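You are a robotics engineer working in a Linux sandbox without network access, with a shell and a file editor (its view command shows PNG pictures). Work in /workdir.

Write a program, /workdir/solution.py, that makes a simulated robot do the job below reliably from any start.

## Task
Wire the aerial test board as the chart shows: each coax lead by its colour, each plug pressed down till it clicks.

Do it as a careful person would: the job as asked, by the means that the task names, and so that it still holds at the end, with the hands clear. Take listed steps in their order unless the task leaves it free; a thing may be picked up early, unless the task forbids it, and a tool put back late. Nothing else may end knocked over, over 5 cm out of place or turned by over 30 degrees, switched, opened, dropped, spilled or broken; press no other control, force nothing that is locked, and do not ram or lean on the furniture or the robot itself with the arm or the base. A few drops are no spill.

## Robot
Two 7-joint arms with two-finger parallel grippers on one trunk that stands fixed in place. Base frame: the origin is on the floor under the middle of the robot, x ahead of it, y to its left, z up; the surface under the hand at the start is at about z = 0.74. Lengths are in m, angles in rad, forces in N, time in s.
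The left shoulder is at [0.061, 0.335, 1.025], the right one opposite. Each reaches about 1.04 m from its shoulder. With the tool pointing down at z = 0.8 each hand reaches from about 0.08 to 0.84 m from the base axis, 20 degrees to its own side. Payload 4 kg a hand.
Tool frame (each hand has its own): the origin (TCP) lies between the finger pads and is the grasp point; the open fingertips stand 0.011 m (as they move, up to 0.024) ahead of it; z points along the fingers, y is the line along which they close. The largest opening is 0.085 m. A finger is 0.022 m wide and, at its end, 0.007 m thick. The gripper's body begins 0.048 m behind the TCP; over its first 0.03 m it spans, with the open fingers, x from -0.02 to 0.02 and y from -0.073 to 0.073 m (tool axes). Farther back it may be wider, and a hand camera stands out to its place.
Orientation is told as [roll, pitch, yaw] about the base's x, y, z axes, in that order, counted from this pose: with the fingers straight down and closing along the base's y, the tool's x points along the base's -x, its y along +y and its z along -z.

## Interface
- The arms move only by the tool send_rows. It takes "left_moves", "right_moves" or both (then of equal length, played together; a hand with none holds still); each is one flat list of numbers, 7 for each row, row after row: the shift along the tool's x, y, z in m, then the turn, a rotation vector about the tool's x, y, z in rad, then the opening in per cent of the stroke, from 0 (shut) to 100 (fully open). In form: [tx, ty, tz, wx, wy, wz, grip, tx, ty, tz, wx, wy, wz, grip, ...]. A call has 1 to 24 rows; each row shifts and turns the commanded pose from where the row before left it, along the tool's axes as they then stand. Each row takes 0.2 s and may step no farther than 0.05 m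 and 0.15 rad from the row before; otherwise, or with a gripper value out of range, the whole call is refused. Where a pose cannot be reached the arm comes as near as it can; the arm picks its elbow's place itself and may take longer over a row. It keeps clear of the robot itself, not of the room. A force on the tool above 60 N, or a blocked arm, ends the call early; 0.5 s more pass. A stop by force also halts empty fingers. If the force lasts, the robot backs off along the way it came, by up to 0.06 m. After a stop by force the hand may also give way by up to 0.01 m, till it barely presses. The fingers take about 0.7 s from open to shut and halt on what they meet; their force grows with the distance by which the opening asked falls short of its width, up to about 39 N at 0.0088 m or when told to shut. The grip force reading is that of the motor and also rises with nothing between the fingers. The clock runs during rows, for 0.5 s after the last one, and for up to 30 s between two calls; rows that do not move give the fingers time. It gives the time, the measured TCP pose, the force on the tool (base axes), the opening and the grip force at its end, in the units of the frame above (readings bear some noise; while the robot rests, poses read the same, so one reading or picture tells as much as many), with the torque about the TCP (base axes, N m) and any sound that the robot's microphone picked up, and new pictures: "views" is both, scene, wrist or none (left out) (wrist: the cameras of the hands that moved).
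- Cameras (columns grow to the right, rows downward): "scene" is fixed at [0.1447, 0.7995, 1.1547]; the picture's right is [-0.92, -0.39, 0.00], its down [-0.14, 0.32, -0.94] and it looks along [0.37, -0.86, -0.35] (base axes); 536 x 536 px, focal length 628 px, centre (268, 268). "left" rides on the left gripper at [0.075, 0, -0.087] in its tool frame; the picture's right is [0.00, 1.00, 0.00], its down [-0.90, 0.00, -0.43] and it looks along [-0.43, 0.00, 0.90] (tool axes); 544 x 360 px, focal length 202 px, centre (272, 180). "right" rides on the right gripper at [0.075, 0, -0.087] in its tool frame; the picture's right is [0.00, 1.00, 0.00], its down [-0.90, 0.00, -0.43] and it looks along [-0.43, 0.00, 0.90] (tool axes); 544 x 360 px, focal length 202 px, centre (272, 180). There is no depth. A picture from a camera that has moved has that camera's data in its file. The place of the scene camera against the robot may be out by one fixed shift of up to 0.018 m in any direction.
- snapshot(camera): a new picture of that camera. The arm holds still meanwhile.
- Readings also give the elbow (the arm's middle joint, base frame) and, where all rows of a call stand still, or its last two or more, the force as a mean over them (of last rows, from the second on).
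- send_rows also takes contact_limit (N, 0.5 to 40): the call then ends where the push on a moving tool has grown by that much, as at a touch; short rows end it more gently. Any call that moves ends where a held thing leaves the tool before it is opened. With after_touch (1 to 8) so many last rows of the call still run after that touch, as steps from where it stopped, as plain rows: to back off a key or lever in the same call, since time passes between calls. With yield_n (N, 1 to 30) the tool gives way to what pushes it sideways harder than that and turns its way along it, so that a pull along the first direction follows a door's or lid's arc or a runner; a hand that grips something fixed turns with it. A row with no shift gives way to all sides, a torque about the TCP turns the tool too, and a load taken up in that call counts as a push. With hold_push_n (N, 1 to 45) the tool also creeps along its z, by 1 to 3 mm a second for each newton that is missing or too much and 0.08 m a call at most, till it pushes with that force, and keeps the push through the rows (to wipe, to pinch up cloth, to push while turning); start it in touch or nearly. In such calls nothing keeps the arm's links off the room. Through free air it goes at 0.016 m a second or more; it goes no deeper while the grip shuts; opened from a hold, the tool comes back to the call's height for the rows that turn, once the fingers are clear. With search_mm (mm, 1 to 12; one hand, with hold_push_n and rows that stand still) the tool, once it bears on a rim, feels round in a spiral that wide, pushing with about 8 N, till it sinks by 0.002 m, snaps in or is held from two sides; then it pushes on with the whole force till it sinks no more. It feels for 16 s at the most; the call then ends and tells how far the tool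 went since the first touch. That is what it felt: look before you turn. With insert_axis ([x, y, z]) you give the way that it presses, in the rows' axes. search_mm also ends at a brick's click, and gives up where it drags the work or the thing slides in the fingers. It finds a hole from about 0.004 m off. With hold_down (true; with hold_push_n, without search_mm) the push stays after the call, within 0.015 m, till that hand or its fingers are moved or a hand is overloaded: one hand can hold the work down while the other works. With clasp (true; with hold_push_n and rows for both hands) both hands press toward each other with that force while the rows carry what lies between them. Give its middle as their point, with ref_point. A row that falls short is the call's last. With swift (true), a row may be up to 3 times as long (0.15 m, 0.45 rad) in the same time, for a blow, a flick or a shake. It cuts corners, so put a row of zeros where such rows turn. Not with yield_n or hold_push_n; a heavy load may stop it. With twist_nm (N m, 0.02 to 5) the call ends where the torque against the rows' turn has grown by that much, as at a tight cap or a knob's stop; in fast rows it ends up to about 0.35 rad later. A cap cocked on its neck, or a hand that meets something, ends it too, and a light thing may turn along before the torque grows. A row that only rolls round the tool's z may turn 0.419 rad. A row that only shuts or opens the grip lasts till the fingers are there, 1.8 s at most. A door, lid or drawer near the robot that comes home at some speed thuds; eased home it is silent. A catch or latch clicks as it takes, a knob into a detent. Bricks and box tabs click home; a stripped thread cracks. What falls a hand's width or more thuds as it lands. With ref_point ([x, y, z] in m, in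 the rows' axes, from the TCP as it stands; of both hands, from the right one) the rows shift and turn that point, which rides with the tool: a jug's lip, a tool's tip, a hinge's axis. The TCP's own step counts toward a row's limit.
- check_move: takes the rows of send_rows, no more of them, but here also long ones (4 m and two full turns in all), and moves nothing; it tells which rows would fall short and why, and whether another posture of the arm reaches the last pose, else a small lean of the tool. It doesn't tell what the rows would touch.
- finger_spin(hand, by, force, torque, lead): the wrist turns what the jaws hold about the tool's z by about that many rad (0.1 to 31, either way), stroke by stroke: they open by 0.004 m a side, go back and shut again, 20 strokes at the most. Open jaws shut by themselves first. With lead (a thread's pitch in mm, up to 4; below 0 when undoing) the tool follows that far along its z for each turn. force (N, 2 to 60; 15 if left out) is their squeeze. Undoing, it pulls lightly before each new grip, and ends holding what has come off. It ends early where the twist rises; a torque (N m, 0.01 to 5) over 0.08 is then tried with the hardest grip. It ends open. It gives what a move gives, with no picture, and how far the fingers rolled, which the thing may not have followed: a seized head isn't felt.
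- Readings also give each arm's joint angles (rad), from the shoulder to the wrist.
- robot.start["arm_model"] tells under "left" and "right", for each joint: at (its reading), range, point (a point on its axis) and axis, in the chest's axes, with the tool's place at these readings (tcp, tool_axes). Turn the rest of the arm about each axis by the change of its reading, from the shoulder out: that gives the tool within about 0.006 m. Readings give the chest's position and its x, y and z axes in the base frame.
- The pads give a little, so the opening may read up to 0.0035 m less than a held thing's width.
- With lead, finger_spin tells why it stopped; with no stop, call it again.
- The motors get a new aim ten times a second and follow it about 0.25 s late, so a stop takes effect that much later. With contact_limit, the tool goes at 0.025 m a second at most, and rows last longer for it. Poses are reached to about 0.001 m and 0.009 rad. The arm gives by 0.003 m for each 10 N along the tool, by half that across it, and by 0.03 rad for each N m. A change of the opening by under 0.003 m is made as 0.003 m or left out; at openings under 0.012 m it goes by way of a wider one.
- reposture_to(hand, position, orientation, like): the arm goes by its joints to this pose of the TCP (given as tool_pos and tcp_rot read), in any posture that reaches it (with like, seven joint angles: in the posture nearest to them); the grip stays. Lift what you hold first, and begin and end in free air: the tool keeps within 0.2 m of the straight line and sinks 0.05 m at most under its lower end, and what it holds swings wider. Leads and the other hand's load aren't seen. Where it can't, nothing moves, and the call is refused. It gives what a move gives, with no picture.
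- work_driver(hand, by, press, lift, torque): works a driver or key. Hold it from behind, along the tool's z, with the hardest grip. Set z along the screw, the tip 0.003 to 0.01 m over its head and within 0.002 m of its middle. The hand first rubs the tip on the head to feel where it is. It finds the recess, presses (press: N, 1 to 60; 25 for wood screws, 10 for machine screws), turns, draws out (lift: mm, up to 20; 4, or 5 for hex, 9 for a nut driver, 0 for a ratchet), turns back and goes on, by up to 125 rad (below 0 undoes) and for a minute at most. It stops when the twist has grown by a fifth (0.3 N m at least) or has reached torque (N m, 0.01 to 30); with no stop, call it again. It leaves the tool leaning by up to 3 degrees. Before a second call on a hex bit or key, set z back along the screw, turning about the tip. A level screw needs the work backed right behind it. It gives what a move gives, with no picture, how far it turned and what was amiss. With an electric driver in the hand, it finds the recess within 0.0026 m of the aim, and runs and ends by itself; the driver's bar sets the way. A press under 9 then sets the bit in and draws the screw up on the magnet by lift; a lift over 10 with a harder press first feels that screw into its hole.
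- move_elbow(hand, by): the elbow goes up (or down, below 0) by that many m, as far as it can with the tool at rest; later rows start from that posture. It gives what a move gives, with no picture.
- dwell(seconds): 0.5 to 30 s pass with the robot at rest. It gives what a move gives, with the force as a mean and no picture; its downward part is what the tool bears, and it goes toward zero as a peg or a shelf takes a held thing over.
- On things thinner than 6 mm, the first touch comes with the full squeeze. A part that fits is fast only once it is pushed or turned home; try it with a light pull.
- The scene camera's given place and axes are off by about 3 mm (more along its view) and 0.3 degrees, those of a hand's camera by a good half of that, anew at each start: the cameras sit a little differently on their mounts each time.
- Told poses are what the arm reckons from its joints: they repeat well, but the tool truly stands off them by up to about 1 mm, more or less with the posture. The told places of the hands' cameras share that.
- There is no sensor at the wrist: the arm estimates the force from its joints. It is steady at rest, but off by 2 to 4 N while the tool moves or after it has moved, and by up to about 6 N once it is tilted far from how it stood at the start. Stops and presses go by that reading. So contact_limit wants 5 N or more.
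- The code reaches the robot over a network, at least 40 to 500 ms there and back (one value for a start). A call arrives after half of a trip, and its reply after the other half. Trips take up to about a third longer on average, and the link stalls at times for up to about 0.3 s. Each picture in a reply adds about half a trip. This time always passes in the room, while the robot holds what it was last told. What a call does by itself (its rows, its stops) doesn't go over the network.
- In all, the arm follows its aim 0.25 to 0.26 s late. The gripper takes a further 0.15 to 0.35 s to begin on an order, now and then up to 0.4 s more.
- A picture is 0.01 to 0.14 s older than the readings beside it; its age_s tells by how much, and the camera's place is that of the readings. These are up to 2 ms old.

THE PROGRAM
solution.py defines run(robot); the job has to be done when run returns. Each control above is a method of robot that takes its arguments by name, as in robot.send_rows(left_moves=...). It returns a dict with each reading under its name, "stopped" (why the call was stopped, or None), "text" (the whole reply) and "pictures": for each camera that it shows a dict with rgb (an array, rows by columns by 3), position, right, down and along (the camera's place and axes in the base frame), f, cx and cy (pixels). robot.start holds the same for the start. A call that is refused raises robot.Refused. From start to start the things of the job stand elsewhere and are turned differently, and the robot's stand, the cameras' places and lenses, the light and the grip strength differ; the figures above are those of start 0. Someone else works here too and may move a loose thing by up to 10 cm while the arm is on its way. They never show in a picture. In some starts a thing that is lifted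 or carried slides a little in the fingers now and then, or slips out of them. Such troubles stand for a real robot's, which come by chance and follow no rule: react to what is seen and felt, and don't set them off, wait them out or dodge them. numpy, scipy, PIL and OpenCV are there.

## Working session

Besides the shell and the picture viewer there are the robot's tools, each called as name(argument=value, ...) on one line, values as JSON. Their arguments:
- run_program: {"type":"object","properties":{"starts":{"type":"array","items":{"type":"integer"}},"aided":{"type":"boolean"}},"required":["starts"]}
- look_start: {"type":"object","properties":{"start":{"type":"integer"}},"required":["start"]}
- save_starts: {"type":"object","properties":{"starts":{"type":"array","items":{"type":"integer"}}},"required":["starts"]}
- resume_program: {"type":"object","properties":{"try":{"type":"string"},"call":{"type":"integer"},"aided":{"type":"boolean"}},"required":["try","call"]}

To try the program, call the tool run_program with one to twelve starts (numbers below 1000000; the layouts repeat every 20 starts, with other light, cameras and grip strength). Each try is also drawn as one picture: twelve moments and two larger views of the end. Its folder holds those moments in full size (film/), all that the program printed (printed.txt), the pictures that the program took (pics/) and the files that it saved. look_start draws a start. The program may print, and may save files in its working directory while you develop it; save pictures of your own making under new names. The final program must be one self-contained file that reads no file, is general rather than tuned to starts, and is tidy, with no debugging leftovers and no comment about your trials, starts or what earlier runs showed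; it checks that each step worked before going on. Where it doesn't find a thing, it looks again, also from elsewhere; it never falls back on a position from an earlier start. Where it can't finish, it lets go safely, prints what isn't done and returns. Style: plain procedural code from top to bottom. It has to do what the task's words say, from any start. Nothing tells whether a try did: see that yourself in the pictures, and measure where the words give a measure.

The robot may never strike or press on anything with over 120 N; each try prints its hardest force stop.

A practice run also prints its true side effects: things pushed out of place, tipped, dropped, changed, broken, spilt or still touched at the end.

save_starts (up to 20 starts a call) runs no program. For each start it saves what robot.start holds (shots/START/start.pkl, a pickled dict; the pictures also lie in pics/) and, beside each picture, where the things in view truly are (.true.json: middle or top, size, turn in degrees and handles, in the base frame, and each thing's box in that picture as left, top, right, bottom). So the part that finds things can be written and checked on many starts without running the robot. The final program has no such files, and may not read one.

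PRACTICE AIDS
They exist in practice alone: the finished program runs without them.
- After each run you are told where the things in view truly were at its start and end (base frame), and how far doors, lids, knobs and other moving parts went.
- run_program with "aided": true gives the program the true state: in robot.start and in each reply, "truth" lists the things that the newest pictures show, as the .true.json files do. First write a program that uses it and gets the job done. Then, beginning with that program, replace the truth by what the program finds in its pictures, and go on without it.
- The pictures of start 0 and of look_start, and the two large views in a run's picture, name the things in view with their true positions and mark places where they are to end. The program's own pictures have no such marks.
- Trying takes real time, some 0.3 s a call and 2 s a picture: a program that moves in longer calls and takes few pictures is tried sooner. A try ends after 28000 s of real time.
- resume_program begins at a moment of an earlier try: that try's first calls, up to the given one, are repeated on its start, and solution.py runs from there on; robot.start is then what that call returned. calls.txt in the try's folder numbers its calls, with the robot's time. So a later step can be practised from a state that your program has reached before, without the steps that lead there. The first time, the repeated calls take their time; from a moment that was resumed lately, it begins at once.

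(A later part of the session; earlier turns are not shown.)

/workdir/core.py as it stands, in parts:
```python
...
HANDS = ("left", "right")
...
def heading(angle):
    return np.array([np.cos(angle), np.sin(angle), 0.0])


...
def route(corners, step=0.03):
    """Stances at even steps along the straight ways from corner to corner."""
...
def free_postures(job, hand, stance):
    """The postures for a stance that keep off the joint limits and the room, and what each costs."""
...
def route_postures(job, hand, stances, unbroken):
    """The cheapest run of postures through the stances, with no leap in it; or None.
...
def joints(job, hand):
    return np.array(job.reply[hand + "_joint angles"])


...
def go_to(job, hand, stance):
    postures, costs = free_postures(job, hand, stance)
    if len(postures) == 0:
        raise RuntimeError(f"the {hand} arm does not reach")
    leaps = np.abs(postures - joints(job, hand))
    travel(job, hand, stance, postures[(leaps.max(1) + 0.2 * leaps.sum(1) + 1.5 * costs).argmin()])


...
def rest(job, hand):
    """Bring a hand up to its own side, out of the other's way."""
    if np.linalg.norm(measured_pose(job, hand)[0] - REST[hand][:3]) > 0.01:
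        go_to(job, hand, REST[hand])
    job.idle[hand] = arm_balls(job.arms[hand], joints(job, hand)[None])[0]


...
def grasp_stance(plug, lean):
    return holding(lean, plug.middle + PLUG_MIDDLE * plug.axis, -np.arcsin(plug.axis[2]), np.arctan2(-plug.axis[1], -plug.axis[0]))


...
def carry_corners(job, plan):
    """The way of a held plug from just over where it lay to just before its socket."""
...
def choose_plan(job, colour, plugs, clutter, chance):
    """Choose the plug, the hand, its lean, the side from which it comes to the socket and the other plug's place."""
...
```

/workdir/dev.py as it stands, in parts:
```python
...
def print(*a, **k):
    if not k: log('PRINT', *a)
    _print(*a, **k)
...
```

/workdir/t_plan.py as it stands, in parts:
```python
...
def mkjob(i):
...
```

```bash
cd /workdir; cat > t_p3.py <<'EOF'
from t_plan import *
job,P=mkjob(0)
for h in HANDS: rest(job,h)
job.seated={'splitter OUT 2','meter B'}
go_to(job,'right',np.array([.475,-.536,.923,0,0]));print(joints(job,'right'))
np.set_printoptions(precision=2)
pl=[SimpleNamespace(middle=np.array([.4253,-.4904,.7475]),axis=heading(np.radians(-169)),score=.9)]
plan=choose_plan(job,'blue',pl,{o:np.zeros((0,3)) for o in W},lambda:0)
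g=grasp_stance(plan.plug,plan.lean);cs=carry_corners(job,plan);R=route([plan.hover,g]+cs,0.04)
Q=route_postures(job,'right',R,False)
for s,q in zip(R,Q):
    F,c=free_postures(job,'right',s);print(s,q,len(F),[(int(((F[:,1]>0)==a).__and__((F[:,5]>0)==b).sum())) for a in (1,0) for b in (1,0)])
EOF
python3 t_p3.py
```

```text
[ 0.077  0.616  0.859  1.639  2.635 -1.124  0.916]
[ 0.44 -0.49  0.84  0.79  0.19] [ 2.68 -1.08  2.57  1.22 -2.54 -1.79  0.01] 59 [17, 19, 8, 15]
[ 0.44 -0.49  0.8   0.79  0.19] [ 2.69 -1.14  2.58  1.22 -2.52 -1.74 -0.01] 67 [19, 21, 10, 17]
[ 0.44 -0.49  0.77  0.79  0.19] [ 2.7  -1.19  2.6   1.22 -2.5  -1.69 -0.02] 74 [21, 24, 11, 18]
[ 0.44 -0.49  0.79  0.79  0.19] [ 2.69 -1.16  2.59  1.22 -2.51 -1.72 -0.01] 66 [19, 22, 9, 16]
[ 0.44 -0.49  0.81  0.79  0.19] [ 2.69 -1.13  2.58  1.22 -2.52 -1.75 -0.01] 67 [19, 21, 10, 17]
[ 0.44 -0.49  0.84  0.69  0.19] [ 2.63 -1.    2.54  1.31 -2.54 -1.69 -0.  ] 67 [19, 21, 10, 17]
[ 0.44 -0.49  0.88  0.59  0.19] [ 2.57 -0.88  2.49  1.38 -2.57 -1.65  0.01] 75 [21, 22, 13, 19]
[ 0.43 -0.49  0.92  0.49  0.19] [ 2.5  -0.77  2.43  1.43 -2.6  -1.62  0.03] 73 [20, 21, 13, 19]
[ 0.43 -0.49  0.96  0.39  0.19] [ 2.42 -0.67  2.36  1.46 -2.63 -1.6   0.06] 73 [20, 21, 13, 19]
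[ 0.43 -0.49  1.    0.29  0.19] [ 2.26 -0.63  2.14  1.47 -2.6  -1.63  0.03] 77 [20, 21, 15, 21]
[ 0.43 -0.49  1.03  0.2   0.19] [ 2.15 -0.55  2.04  1.47 -2.64 -1.62  0.08] 76 [20, 20, 16, 20]
[ 0.43 -0.49  1.07  0.1   0.19] [ 2.02 -0.48  1.93  1.45 -2.68 -1.61  0.12] 74 [20, 19, 16, 19]
[ 0.43 -0.49  1.11  0.    0.19] [ 1.85 -0.48  1.71  1.42 -2.66 -1.64  0.11] 73 [19, 19, 16, 19]
[ 0.41 -0.47  1.11  0.   -0.  ] [ 1.78 -0.46  1.6   1.49 -2.68 -1.63 -0.15] 74 [19, 19, 17, 19]
[ 0.39 -0.45  1.11  0.   -0.2 ] [ 1.71 -0.44  1.49  1.55 -2.7  -1.62 -0.4 ] 80 [20, 20, 20, 20]
[ 0.38 -0.42  1.11  0.   -0.39] [ 1.65 -0.43  1.38  1.61 -2.72 -1.61 -0.66] 82 [21, 20, 21, 20]
[ 0.36 -0.4   1.11  0.   -0.59] [ 1.6  -0.43  1.27  1.66 -2.73 -1.61 -0.93] 77 [20, 18, 21, 18]
[ 0.34 -0.38  1.11  0.   -0.79] [ 1.49 -0.37  1.18  1.71 -2.8  -1.58 -1.12] 77 [20, 18, 21, 18]
[ 0.34 -0.38  1.08  0.   -0.79] [ 1.51 -0.38  1.21  1.79 -2.78 -1.5  -1.14] 79 [20, 19, 21, 19]
[ 0.34 -0.38  1.06  0.   -0.79] [ 1.54 -0.39  1.25  1.86 -2.76 -1.42 -1.16] 87 [21, 22, 22, 22]
[ 0.34 -0.38  1.03  0.   -0.79] [ 1.59 -0.41  1.31  1.93 -2.74 -1.34 -1.18] 85 [21, 21, 22, 21]
[ 0.35 -0.35  1.01 -0.1  -0.79] [ 1.6  -0.28  1.29  2.01 -2.76 -1.18 -1.24] 97 [24, 24, 25, 24]
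[ 0.36 -0.32  1.   -0.2  -0.79] [ 1.66 -0.14  1.31  2.08 -2.77 -1.04 -1.31] 110 [27, 27, 28, 28]
[ 0.37 -0.29  0.98 -0.29 -0.79] [ 1.69  0.08  1.37  2.13 -2.89 -0.88 -1.26] 102 [27, 25, 26, 24]
[ 0.38 -0.26  0.96 -0.39 -0.79] [ 1.52  0.18  1.08  2.15 -2.84 -0.8  -1.44] 80 [22, 20, 20, 18]
[ 0.39 -0.23  0.94 -0.49 -0.79] [ 1.51  0.31  0.97  2.15 -2.8  -0.74 -1.6 ] 68 [20, 18, 16, 14]
[ 0.4  -0.2   0.93 -0.59 -0.79] [ 1.43  0.4   0.75  2.12 -2.66 -0.74 -1.87] 52 [18, 18, 8, 8]
[ 0.41 -0.17  0.91 -0.69 -0.79] [ 1.39  0.51  0.61  2.06 -2.55 -0.78 -2.08] 54 [16, 16, 11, 11]
[ 0.42 -0.14  0.89 -0.79 -0.79] [ 1.38  0.64  0.51  1.99 -2.47 -0.84 -2.24] 50 [14, 14, 11, 11]
[ 0.42 -0.14  0.85 -0.79 -0.79] [ 1.35  0.72  0.46  2.01 -2.43 -0.76 -2.35] 50 [14, 14, 11, 11]
```

```bash
cd /workdir; ls; cat build.sh; cat src/a_head.py
```

```text
ba.py
build.sh
core.py
cs.pkl
dev.py
lib0.py
log.txt
off.py
pics
runs
shots
solution.py
src
start0
t_arm.py
t_f2.py
t_f3.py
t_fit.py
t_p2.py
t_p3.py
t_plan.py
t_see.py
t_shape.py
v
vw.py
x1.py
#!/bin/bash
# build.sh [dev files...] -> solution.py
cd /workdir; cat src/a_head.py src/b_see.py src/c_arm.py src/d_job.py > core.py; cat core.py "$@" > solution.py; python3 -c "import ast;ast.parse(open('/workdir/solution.py').read())"
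"""Wire the aerial test board as its chart shows.

The hand cameras find the board, the chart and the plugs.  A plug that lies flat is taken
with the hand leaning over its cord, so that a quarter turn of the wrist stands it upright.
The first plug of a lead goes in while the second is laid on a free part of the table, from
where it is fetched in turn.  A plug counts as home only when its click has been heard.

Lengths are in m and angles in rad.  A pose is a pair: position, matrix of the tool's axes.
A stance is a pose without roll, as an array: x, y, z, pitch, yaw.  A posture is seven joint
angles.  A step that does not work raises RuntimeError, and the lead is then tried afresh.
"""
from types import SimpleNamespace

import cv2
import numpy as np
from scipy.optimize import least_squares, linear_sum_assignment
from scipy.spatial.distance import cdist
from scipy.spatial.transform import Rotation

HANDS = ("left", "right")
AHEAD, LEFT, UP = np.eye(3)
TABLE = 0.74

# The board in its own frame: u runs back from the front row of sockets, v to the left of its
# middle, and heights count from the table.
SOCKETS = {
    "amplifier IN": (0.0, 0.149, 0.044), "amplifier OUT": (0.0, 0.103, 0.044),
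    "earth block IN": (0.0, 0.045, 0.036), "earth block OUT": (0.0, -0.001, 0.036),
    "splitter IN": (0.0, -0.0575, 0.040), "splitter OUT 1": (0.0, -0.1035, 0.040),
    "splitter OUT 2": (0.0, -0.1495, 0.040), "source OUT": (0.13, 0.130, 0.058),
    "meter A": (0.13, -0.0075, 0.058), "meter B": (0.13, -0.0575, 0.058),
}
BOXES = {  # u from, u to, v from, v to, height
    "plate": (-0.06, 0.19, -0.185, 0.185, 0.012), "source": (0.09, 0.17, 0.05, 0.16, 0.050),
    "meter": (0.09, 0.17, -0.159, 0.02, 0.050), "amplifier": (-0.032, 0.032, 0.082, 0.17, 0.036),
    "earth block": (-0.032, 0.032, -0.017, 0.062, 0.028), "splitter": (-0.032, 0.032, -0.17, -0.037, 0.032),
}
BOARD_PATCHES = (  # colour, u from, u to, v from, v to, height
    ("orange", 0.093, 0.167, -0.085, 0.017, 0.05), ("orange", 0.093, 0.099, -0.156, -0.09, 0.05),
    ("azure", 0.093, 0.167, 0.053, 0.157, 0.05), ("wood", 0.05, 0.075, -0.18, 0.18, 0.012),
    ("wood", -0.057, -0.045, -0.18, 0.18, 0.012), ("plain", -0.09, -0.066, -0.18, 0.18, 0.0),
    ("plain", -0.028, 0.028, -0.165, -0.04, 0.032), ("plain", -0.028, 0.028, 0.085, 0.165, 0.036),
)
# The bench that the board is screwed to, in the board's frame.
FRONT_EDGE, BACK_WALL, RIGHT_WALL, LEFT_EDGE = -0.171, 0.5, -0.585, 0.65

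# The chart: s runs up the leaning sheet and w to the left of its middle.
CHART_LEAN, CHART_LENGTH, CHART_HALF_WIDTH = np.radians(30), 0.308, 0.212
CHART_PATCHES = (  # colour, s from, s to, w from, w to
    ("orange", 0.173, 0.232, -0.169, 0.018), ("azure", 0.173, 0.232, 0.058, 0.171),
    ("plain", 0.24, 0.265, -0.2, 0.2), ("plain", 0.045, 0.062, -0.2, 0.2),
    ("plain", 0.17, 0.235, 0.025, 0.051), ("plain", 0.17, 0.235, 0.178, 0.205),
    ("plain", 0.17, 0.235, -0.205, -0.176), ("plain", 0.164, 0.166, -0.17, 0.13),
)

# A plug, measured back from its tip, as (from, to, radius): the metal pin, then the coloured parts.
PLUG_PARTS = ((0, 0.010, 0.0047), (0.010, 0.037, 0.0075), (0.037, 0.0395, 0.0058), (0.0395, 0.044, 0.0043),
              (0.044, 0.049, 0.0034), (0.049, 0.056, 0.0025))
PLUG_RADIUS, PLUG_MIDDLE, PLUG_LENGTH, PIN_LENGTH = 0.0075, 0.024, 0.048, 0.010
GRIP_BACK, GRIP_DEPTH = 0.029, 0.0063  # the pads' lowest corner: behind the tip and under the axis
LEANS = np.radians([45, 38, 31])  # of the hand, from square to the plug toward its cord
YAWS, BEARINGS = np.radians(np.arange(-135, 136, 15)), np.radians(np.arange(0, 360, 6))
HANG_HEIGHT, HANG_AHEAD = 0.30, 0.07  # how far a hanging plug's tip is under and ahead of the upright hand
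LANDING_RADIUS = 0.25  # from a lead's first socket to where its second plug is set down
HUES = {"red": (-15, 15), "yellow": (41, 70), "green": (95, 165), "blue": (214, 245), "purple": (260, 320)}

# What the open fingers hide in a hand's picture: the outline's left half, in pixels.
FINGER_OUTLINE = ((0, 360), (0, 325), (60, 270), (118, 255), (148, 228), (164, 202), (209, 202),
                  (208, 248), (192, 288), (205, 303), (272, 303), (272, 360))

# The hand behind its pads, as balls in the tool frame: x, y, z, radius.
HAND_BALLS = np.array([(x, side * y, z, radius) for x, y, z, radius in (
    (0, 0.026, -0.024, 0.017), (0, 0.038, -0.046, 0.02), (0, 0.05, -0.068, 0.022), (0, 0, -0.085, 0.04),
    (0, 0, -0.125, 0.04), (0.085, 0, -0.1, 0.023), (-0.04, 0.015, -0.103, 0.024), (0.063, 0.027, -0.161, 0.029),
    (0, 0, -0.18, 0.05), (0, 0, -0.24, 0.05), (0, 0, -0.31, 0.055)) for side in ((1, -1) if y else (1,))])
FINGER_CORNER, CAMERA = np.array([-0.011, 0.0, 0.0238]), np.array([0.075, 0.0, -0.087])
STROKE = 0.085
TRUNK_BALLS = np.array([(-0.03, 0, z, 0.05) for z in np.arange(0.78, 1.6, 0.08)]
                       + [(0.06, y, z, 0.055) for y in (0.33, -0.33) for z in np.arange(0.78, 1.04, 0.06)])
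REST = {"left": np.array([0.28, 0.40, 1.17, 0, 0]), "right": np.array([0.28, -0.36, 1.17, 0, 0])}


# ---------------------------------------------------------------- geometry

def unit(vector):
    return vector / np.linalg.norm(vector, axis=-1, keepdims=True)


def heading(angle):
    return np.array([np.cos(angle), np.sin(angle), 0.0])


def wrap(angle):
    return (angle + np.pi) % (2 * np.pi) - np.pi


def turned(axis, angle):
    """Rotation matrices about a unit axis, for one angle or an array of them."""
    return Rotation.from_rotvec(np.multiply.outer(angle, axis)).as_matrix()


def turn_between(axes, other):
    """The rotation vector, in the first set of axes, that leads to the second."""
    return Rotation.from_matrix(axes.T @ other).as_rotvec()


def tool_axes(roll, pitch, yaw):
    return Rotation.from_euler("xyz", [roll, pitch, yaw]).as_matrix() @ np.diag([-1.0, 1.0, -1.0])


def tool_angles(axes):
    return Rotation.from_matrix(axes @ np.diag([-1.0, 1.0, -1.0])).as_euler("xyz")


def to_base(stand, points):
    """Points of a thing that stands on the table at (x, y, yaw), in the base frame."""
    return np.asarray(points) @ turned(UP, stand[2]).T + [stand[0], stand[1], TABLE]


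def from_base(stand, points):
    return (np.asarray(points) - [stand[0], stand[1], TABLE]) @ turned(UP, stand[2])


def on_sheet(s, w):
    """A point of the chart's sheet in the chart's frame."""
    return np.stack([s * np.sin(CHART_LEAN), w, s * np.cos(CHART_LEAN)], -1)


def socket_top(job, name):
    return to_base(job.board, SOCKETS[name])


def pose_of(stance):
    return stance[:3], tool_axes(0, *stance[3:])


def shifted(stance, shift):
    return stance + np.r_[shift, 0, 0]


def route(corners, step=0.03):
    """Stances at even steps along the straight ways from corner to corner."""
    stances = [corners[0]]
    for start, end in zip(corners, corners[1:]):
        length = max(np.linalg.norm(end[:3] - start[:3]), 0.2 * np.linalg.norm(end[3:] - start[3:]))
        stances += list(np.linspace(start, end, 2 + int(length / step))[1:])
    return np.array(stances)
```

```bash
cd /workdir; cat src/b_see.py
```

```text
# ---------------------------------------------------------------- pictures

def ramp(value, low, high):
    return np.clip((value - low) / (high - low), 0, 1)


def develop(picture):
    """A hand's picture, white-balanced and split into hue, saturation and brightness."""
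    rgb = picture["rgb"].astype(np.float32) / 255
    height, width = rgb.shape[:2]
    clear = np.ones((height, width), np.uint8)
    outline = np.array(FINGER_OUTLINE, np.int32)
    cv2.fillPoly(clear, [outline], 0)
    cv2.fillPoly(clear, [outline * [-1, 1] + [width, 0]], 0)
    brightest, dullest = rgb.max(2), rgb.min(2)
    grey = (dullest > 0.78 * brightest) & (brightest > 0.25) & (brightest < 0.9) & (clear > 0)
    if grey.sum() > 2000:
        cast = np.median(rgb[grey] / rgb[grey].mean(1, keepdims=True), 0)
        rgb = rgb / cast.astype(np.float32)
    hue, saturation, brightness = cv2.split(cv2.cvtColor(cv2.GaussianBlur(rgb, (0, 0), 0.5), cv2.COLOR_RGB2HSV))
    axes = np.stack([picture["right"], picture["down"], picture["along"]], 1)
    return SimpleNamespace(hue=hue, saturation=saturation, brightness=brightness, grey=rgb.mean(2),
                           clear=clear.astype(np.float32), eye=np.array(picture["position"]), axes=axes,
                           f=picture["f"], centre=np.array([picture["cx"], picture["cy"]]) - 0.5)


def remounted(view, mount):
    """The view with its camera shifted and turned by the six numbers of a mounting error."""
    place = {"eye": view.eye + view.axes @ mount[:3], "axes": view.axes @ Rotation.from_rotvec(mount[3:]).as_matrix()}
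    return SimpleNamespace(**{**vars(view), **place})


def project(view, points):
    local = (points - view.eye) @ view.axes
    return view.centre + view.f * local[..., :2] / np.maximum(local[..., 2:], 1e-3)


def rays(view, pixels):
    flat = (pixels - view.centre) / view.f
    return unit(np.concatenate([flat, np.ones_like(flat[..., :1])], -1) @ view.axes.T)


def at_height(view, pixels, height):
    way = rays(view, pixels)
    return view.eye + way * (height - view.eye[2]) / np.minimum(way[..., 2:], -1e-3)


def sample(image, view, points):
    """The image's values where the points appear in it, and zero outside."""
    column, row = np.moveaxis(np.rint(np.clip(project(view, points), -1, 1e4)).astype(int), -1, 0)
    return np.pad(image, 1)[np.minimum(row + 1, image.shape[0] + 1), np.minimum(column + 1, image.shape[1] + 1)]


def lead_mask(view, colour):
    """How surely each pixel has a lead's colour, from 0 to 1."""
    low, high = HUES[colour]
    hue = (view.hue + 30) % 360 - 30
    return (ramp(hue, low - 1.5, low + 1.5) * ramp(hue, high + 3, high - 3)
            * ramp(view.saturation, 0.15, 0.4) * ramp(view.brightness, 0.06, 0.12))


def surface_masks(view):
    """The pixels that may belong to each of the surfaces that the board and the chart are known by."""
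    warm = (view.hue > 15) & (view.hue < 46)
    return {"orange": warm & (view.saturation > 0.6), "wood": warm & (view.saturation > 0.22) & (view.saturation < 0.7),
            "azure": (view.hue > 190) & (view.hue < 220) & (view.saturation > 0.3), "plain": view.saturation < 0.25}


def patch_points(patch, step):
    """A grid over a patch given as (colour, from, to, from, to, ...)."""
    first, second = (np.linspace(low, high, 2 + int((high - low) / step)) for low, high in (patch[1:3], patch[3:5]))
    return [grid.ravel() for grid in np.meshgrid(first, second)]


def match_stand(views, pattern, middle, reach):
    """The stand (x, y, yaw) within reach of the middle at which a pattern of (colour, points)
    agrees best with the views, and that agreement, 1 at the most."""
    masks = [surface_masks(view) for view in views]
    best, steps = np.array(middle, float), np.array([0.012, 0.012, 0.09])
    for spans in (np.array(reach), steps * 1.01, steps / 2.99):
        xs, ys, yaws = (best[k] + steps[k] * np.arange(-(spans[k] // steps[k]), spans[k] // steps[k] + 1) for k in range(3))
        shifts = np.stack([grid.ravel() for grid in np.meshgrid(xs, ys, [0.0])], -1)
        scores = np.zeros((len(yaws), len(shifts)))
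        for row, yaw in zip(scores, yaws):
            for colour, points in pattern:
                where = to_base((0, 0, yaw), points) + shifts[:, None]
                seen = sum(sample(view.clear, view, where).mean(1) for view in views)
                agree = sum(sample(view.clear * mask[colour], view, where).mean(1) for view, mask in zip(views, masks))
                row += np.log(agree / np.maximum(seen, 0.5) + 0.05) * (1 if colour in ("orange", "azure") else 0.4)
        row, column = np.unravel_index(scores.argmax(), scores.shape)
        best, steps = np.array([*shifts[column, :2], yaws[row]]), steps / 3
    weight = sum(1 if colour in ("orange", "azure") else 0.4 for colour, _ in pattern)
    return best, np.exp(scores.max() / weight) - 0.05


def match_board(views):
    pattern = []
    for patch in BOARD_PATCHES:
        u, v = patch_points(patch, 0.025)
        pattern.append((patch[0], np.stack([u, v, np.full_like(u, patch[5])], -1)))
    return match_stand(views, pattern, (0.45, 0.0, 0.0), (0.2, 0.3, 0.4))


def match_chart(views, middle, reach):
    pattern = [(patch[0], on_sheet(*patch_points(patch, 0.02))) for patch in CHART_PATCHES]
    return match_stand(views, pattern, middle, reach)


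def socket_pixel(view, top):
    """Where the dark disc in a bright ring that tops a socket appears, near the given point; or None."""
    step, half, slack = 0.00025, 26, 32
    line = np.arange(-half - slack, half + slack + 1) * step
    grid = top + np.stack(np.meshgrid(line, line, [0.0]), -1)[:, :, 0]
    if sample(view.clear, view, grid[slack:-slack, slack:-slack]).min() == 0:
        return None
    pixels = project(view, grid).astype(np.float32)
    radius = np.hypot(*np.meshgrid(line[slack:-slack], line[slack:-slack])).astype(np.float32)
    patch = cv2.remap(view.grey, pixels[..., 0], pixels[..., 1], cv2.INTER_CUBIC)
    fit = np.nan_to_num(cv2.matchTemplate(patch, ramp(radius, 0.0042, 0.0052), cv2.TM_CCOEFF_NORMED,
                                          mask=np.float32(radius < 0.0062)), posinf=0)
    row, column = np.unravel_index(fit.argmax(), fit.shape)
    return pixels[row + half, column + half] if fit.max() > 0.8 else None


def fit_board(board, views):
    """Refine the board's stand and both cameras' mounting errors on the sockets in (hand, view) pairs.

    Returns the stand, the errors and how many sightings of each hand agree with them."""
    guess = np.r_[board, np.zeros(12)]
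    for _ in range(2):
        sightings = []
        for hand, view in views:
            first = 3 + 6 * HANDS.index(hand)
            for place in SOCKETS.values():
                pixel = socket_pixel(remounted(view, guess[first:first + 6]), to_base(guess[:3], place))
                if pixel is not None:
                    sightings.append((first, view, place, pixel))

        def misses(x):
            gaps = [project(remounted(view, x[first:first + 6]), to_base(x[:3], place)) - pixel
                    for first, view, place, pixel in sightings]
            return np.concatenate(gaps + [0.4 * x[3:] / np.tile([0.002] * 3 + [0.003] * 3, 2)])

        guess = least_squares(misses, guess, loss="cauchy", f_scale=0.7, x_scale=0.001).x
    close = np.hypot(*misses(guess)[:-12].reshape(-1, 2).T) < 1.2
    counts = [sum(ok and seen[0] == first for ok, seen in zip(close, sightings)) for first in (3, 9)]
    return guess[:3], dict(zip(HANDS, guess[3:].reshape(2, 6))), dict(zip(HANDS, counts))


def read_wiring(view, chart):
    """The two sockets that the chart marks in each colour, or None where it is not plain to read."""
    names, colours = list(SOCKETS), list(HUES) * 2
    u, v, _ = np.array(list(SOCKETS.values())).T
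    dots = np.stack([0.094 + 0.83 * u, 1.08 * v], -1)
    disc = np.array([(0, 0), (1, 0), (-1, 0), (0, 1), (0, -1), (0.7, 0.7), (0.7, -0.7), (-0.7, 0.7), (-0.7, -0.7)]) * 0.003
    masks = [lead_mask(view, colour) * view.clear for colour in colours]
    best, wiring = 0.6, None
    for slip in np.stack(np.meshgrid(*[np.linspace(-0.006, 0.006, 7)] * 2), -1).reshape(-1, 2):
        points = to_base(chart, on_sheet(*np.moveaxis(dots[:, None] + disc + slip, -1, 0)))
        shares = np.array([sample(mask, view, points).mean(1) for mask in masks])
        rows, columns = linear_sum_assignment(-shares)
        if shares[rows, columns].min() > best:
            best = shares[rows, columns].min()
            wiring = {colour: sorted(names[columns[row]] for row in rows if colours[row] == colour) for colour in HUES}
    return wiring


def plug_cover(middle, axis, eye, ways, blur, swell):
    """How far the coloured part of a plug, blurred and swollen by so much, covers each ray from the eye: 0 to 1."""
    offset = middle - eye
    cos = ways @ axis
    sin = np.sqrt(np.maximum(1 - cos ** 2, 1e-4))
    beside = np.abs(np.cross(ways, axis) @ offset) / sin
    back = PLUG_MIDDLE - ((ways @ offset) * cos - offset @ axis) / sin ** 2
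    start, end, radius = np.array(PLUG_PARTS).T[..., None]
    bulge = np.abs(cos) * np.sqrt(np.maximum(radius ** 2 - beside ** 2, 0))
    outside = np.maximum(beside - radius, np.maximum(start - back, back - end) * sin - bulge)
    outside = np.maximum(outside[1:].min(0), np.where(cos < 0, -outside[0], -1))
    return 0.5 - 0.5 * np.tanh((outside - swell) / blur)


def plug_axis(yaw, dip):
    return np.cos(dip) * heading(yaw) - np.sin(dip) * UP


def plug_window(view, mask, middle):
    """The rays near a plug's middle that the fingers leave clear, the mask's values there and a pixel's size."""
    size = np.linalg.norm(middle - view.eye) / view.f
    span = np.arange(-int(0.045 / size), int(0.045 / size) + 1)
    pixels = np.stack(np.meshgrid(span, span), -1).reshape(-1, 2) + np.rint(project(view, middle)).astype(int)
    pixels = pixels[np.all((pixels >= 0) & (pixels < mask.shape[::-1]), 1)]
    ways = rays(view, pixels)
    keep = (np.linalg.norm(np.cross(ways, middle - view.eye), axis=1) < 0.03) & (view.clear[pixels[:, 1], pixels[:, 0]] > 0)
    return ways[keep], mask[pixels[keep, 1], pixels[keep, 0]], size


def fit_plug(views, masks, middle, starts):
    """Fit a plug to the masks near a point, trying each (yaw, dip) in starts.  Returns it, or None.

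    The plug has a middle, an axis that points to its tip, and a score: its overlap with the masks."""
    windows = [(view.eye, *plug_window(view, mask, middle)) for view, mask in zip(views, masks)]
    if min(len(window[1]) for window in windows) < 50:
        return None

    def covers(x, blur):
        return [plug_cover(x[:3], plug_axis(*x[3:5]), eye, ways, max(blur, 0.55 * size), swell * size)
                for (eye, ways, _, size), swell in zip(windows, x[5:])]

    def misses(x, blur):
        sunk = max(0, TABLE + PLUG_RADIUS - x[2])
        return np.concatenate([cover - window[2] for cover, window in zip(covers(x, blur), windows)]
                              + [[sunk * 3000], (x[5:] - 0.2) * (30 if blur else 3)])

    scale = [0.001] * 3 + [0.05] * 2 + [0.5] * len(views)
    rough = [least_squares(misses, np.r_[middle, start, [0.2] * len(views)], args=(0.002,), x_scale=scale, max_nfev=12)
             for start in starts]
    fine = [least_squares(misses, fit.x, args=(0,), x_scale=scale, max_nfev=15)
            for fit in sorted(rough, key=lambda fit: fit.cost)[:2]]
    x = min(fine, key=lambda fit: fit.cost).x
    score = min((cover * window[2]).sum() / (np.maximum(cover, window[2] * np.minimum(1, 2 * near)).sum() + 1e-6)
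                for cover, near, window in zip(covers(x, 0), covers(x, 0.004), windows))
    ends = x[:3] + np.outer([0.02, 0, -0.02], plug_axis(*x[3:5]))
    if min(sample(view.clear, view, ends).min() for view in views) == 0 or np.abs(x[5:]).max() > 1.5:
        return None
    if x[2] < TABLE + PLUG_RADIUS + 0.0015 and abs(x[4]) < 0.12:
        x[2], x[4] = TABLE + PLUG_RADIUS, 0
    return SimpleNamespace(middle=x[:3], axis=plug_axis(*x[3:5]), score=score)


def bench_mask(job, view, colour):
    """The lead's mask without the chart and without what lies beyond the bench."""
    mask = lead_mask(view, colour) * view.clear
    pixels = np.stack([columns, rows], -1)
    u, v, _ = from_base(job.board, at_height(view, pixels, TABLE + 0.02)).T
    away = (u < FRONT_EDGE - 0.08) | (u > BACK_WALL) | (v < RIGHT_WALL) | (v > LEFT_EDGE)
    for height in (0.03, 0.07, 0.11, 0.16, 0.22):
        x, y, z = from_base(job.chart, at_height(view, pixels, TABLE + height)).T
        away |= (x > z * np.tan(CHART_LEAN)) & (np.abs(y) < CHART_HALF_WIDTH - 0.015) & (view.eye[2] > TABLE + height)
    mask[rows[away], columns[away]] = 0
    return mask


def thickness(mask):
    """Each pixel's distance from the edge of the mask, with glints filled in."""
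    solid = cv2.morphologyEx(np.uint8(mask > 0.5), cv2.MORPH_CLOSE, np.ones((2, 2), np.uint8))
    return cv2.distanceTransform(solid, cv2.DIST_L2, 5)


def find_plugs(job, views, colour):
    """The loose plugs of a colour that both views show, the clearest first."""
    masks = [bench_mask(job, view, colour) for view in views]
    depths = [thickness(mask) for mask in masks]
    rows, columns = np.nonzero(depths[0] >= 2)
    pixels = np.stack([columns, rows], -1)
    points = np.concatenate([at_height(views[0], pixels, TABLE + height) for height in np.arange(PLUG_RADIUS, 0.1, 0.004)])
    radii = np.array([sample(depth, view, points) * ((points - view.eye) @ view.axes[:, 2]) / view.f
                      for view, depth in zip(views, depths)])
    likely = (radii.min(0) > 0.005) & (radii.max(0) < 0.0115)
    for name in job.seated:
        likely &= np.linalg.norm(points - socket_top(job, name) - 0.015 * UP, axis=1) > 0.02
    points, merit = points[likely], (radii.min(0) - 0.03 * points[:, 2])[likely]
    plugs = []
    for _ in range(8):
        if len(points) == 0:
            break
        near = np.linalg.norm(points - points[merit.argmax()], axis=1) < 0.016
        level = near & (np.abs(points[:, 2] - points[merit.argmax(), 2]) < 0.001)
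        middle = points[level].mean(0)
        along = np.linalg.svd(points[level] - middle, full_matrices=False)[2][0]
        yaw = np.arctan2(along[1], along[0])
        plug = fit_plug(views, masks, middle, [(yaw + quarter * np.pi / 2, 0) for quarter in range(4)] + [(yaw, 0.8), (yaw + np.pi, 0.8)])
        if plug and plug.score > 0.6 and all(np.linalg.norm(plug.middle - other.middle) > 0.012 for other in plugs):
            plugs.append(plug)
            near |= np.linalg.norm(np.cross(unit(points - views[0].eye), plug.middle - views[0].eye), axis=1) < 0.012
        points, merit = points[~near], merit[~near]
    return sorted(plugs, key=lambda plug: -plug.score)[:2]


def table_clutter(job, view, colour):
    """Points of a lead that lie on the table, as rows of x, y and the lead's thickness there."""
    depth = thickness(bench_mask(job, view, colour))
    rows, columns = np.nonzero(depth)
    pixels = np.stack([columns, rows], -1)
    keep = np.ones(len(rows), bool)
    for u0, u1, v0, v1, top in BOXES.values():
        for height in (0, top / 2, top):
            u, v, _ = from_base(job.board, at_height(view, pixels, TABLE + height)).T
            keep &= (u < u0 - 0.003) | (u > u1 + 0.003) | (v < v0 - 0.003) | (v > v1 + 0.003)
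    points = at_height(view, pixels, TABLE + 0.005)
    widest = cv2.dilate(depth, np.ones((9, 9), np.uint8))[rows, columns]
    points[:, 2] = 2 * widest * ((points - view.eye) @ view.axes[:, 2]) / view.f
    return points[keep]
```

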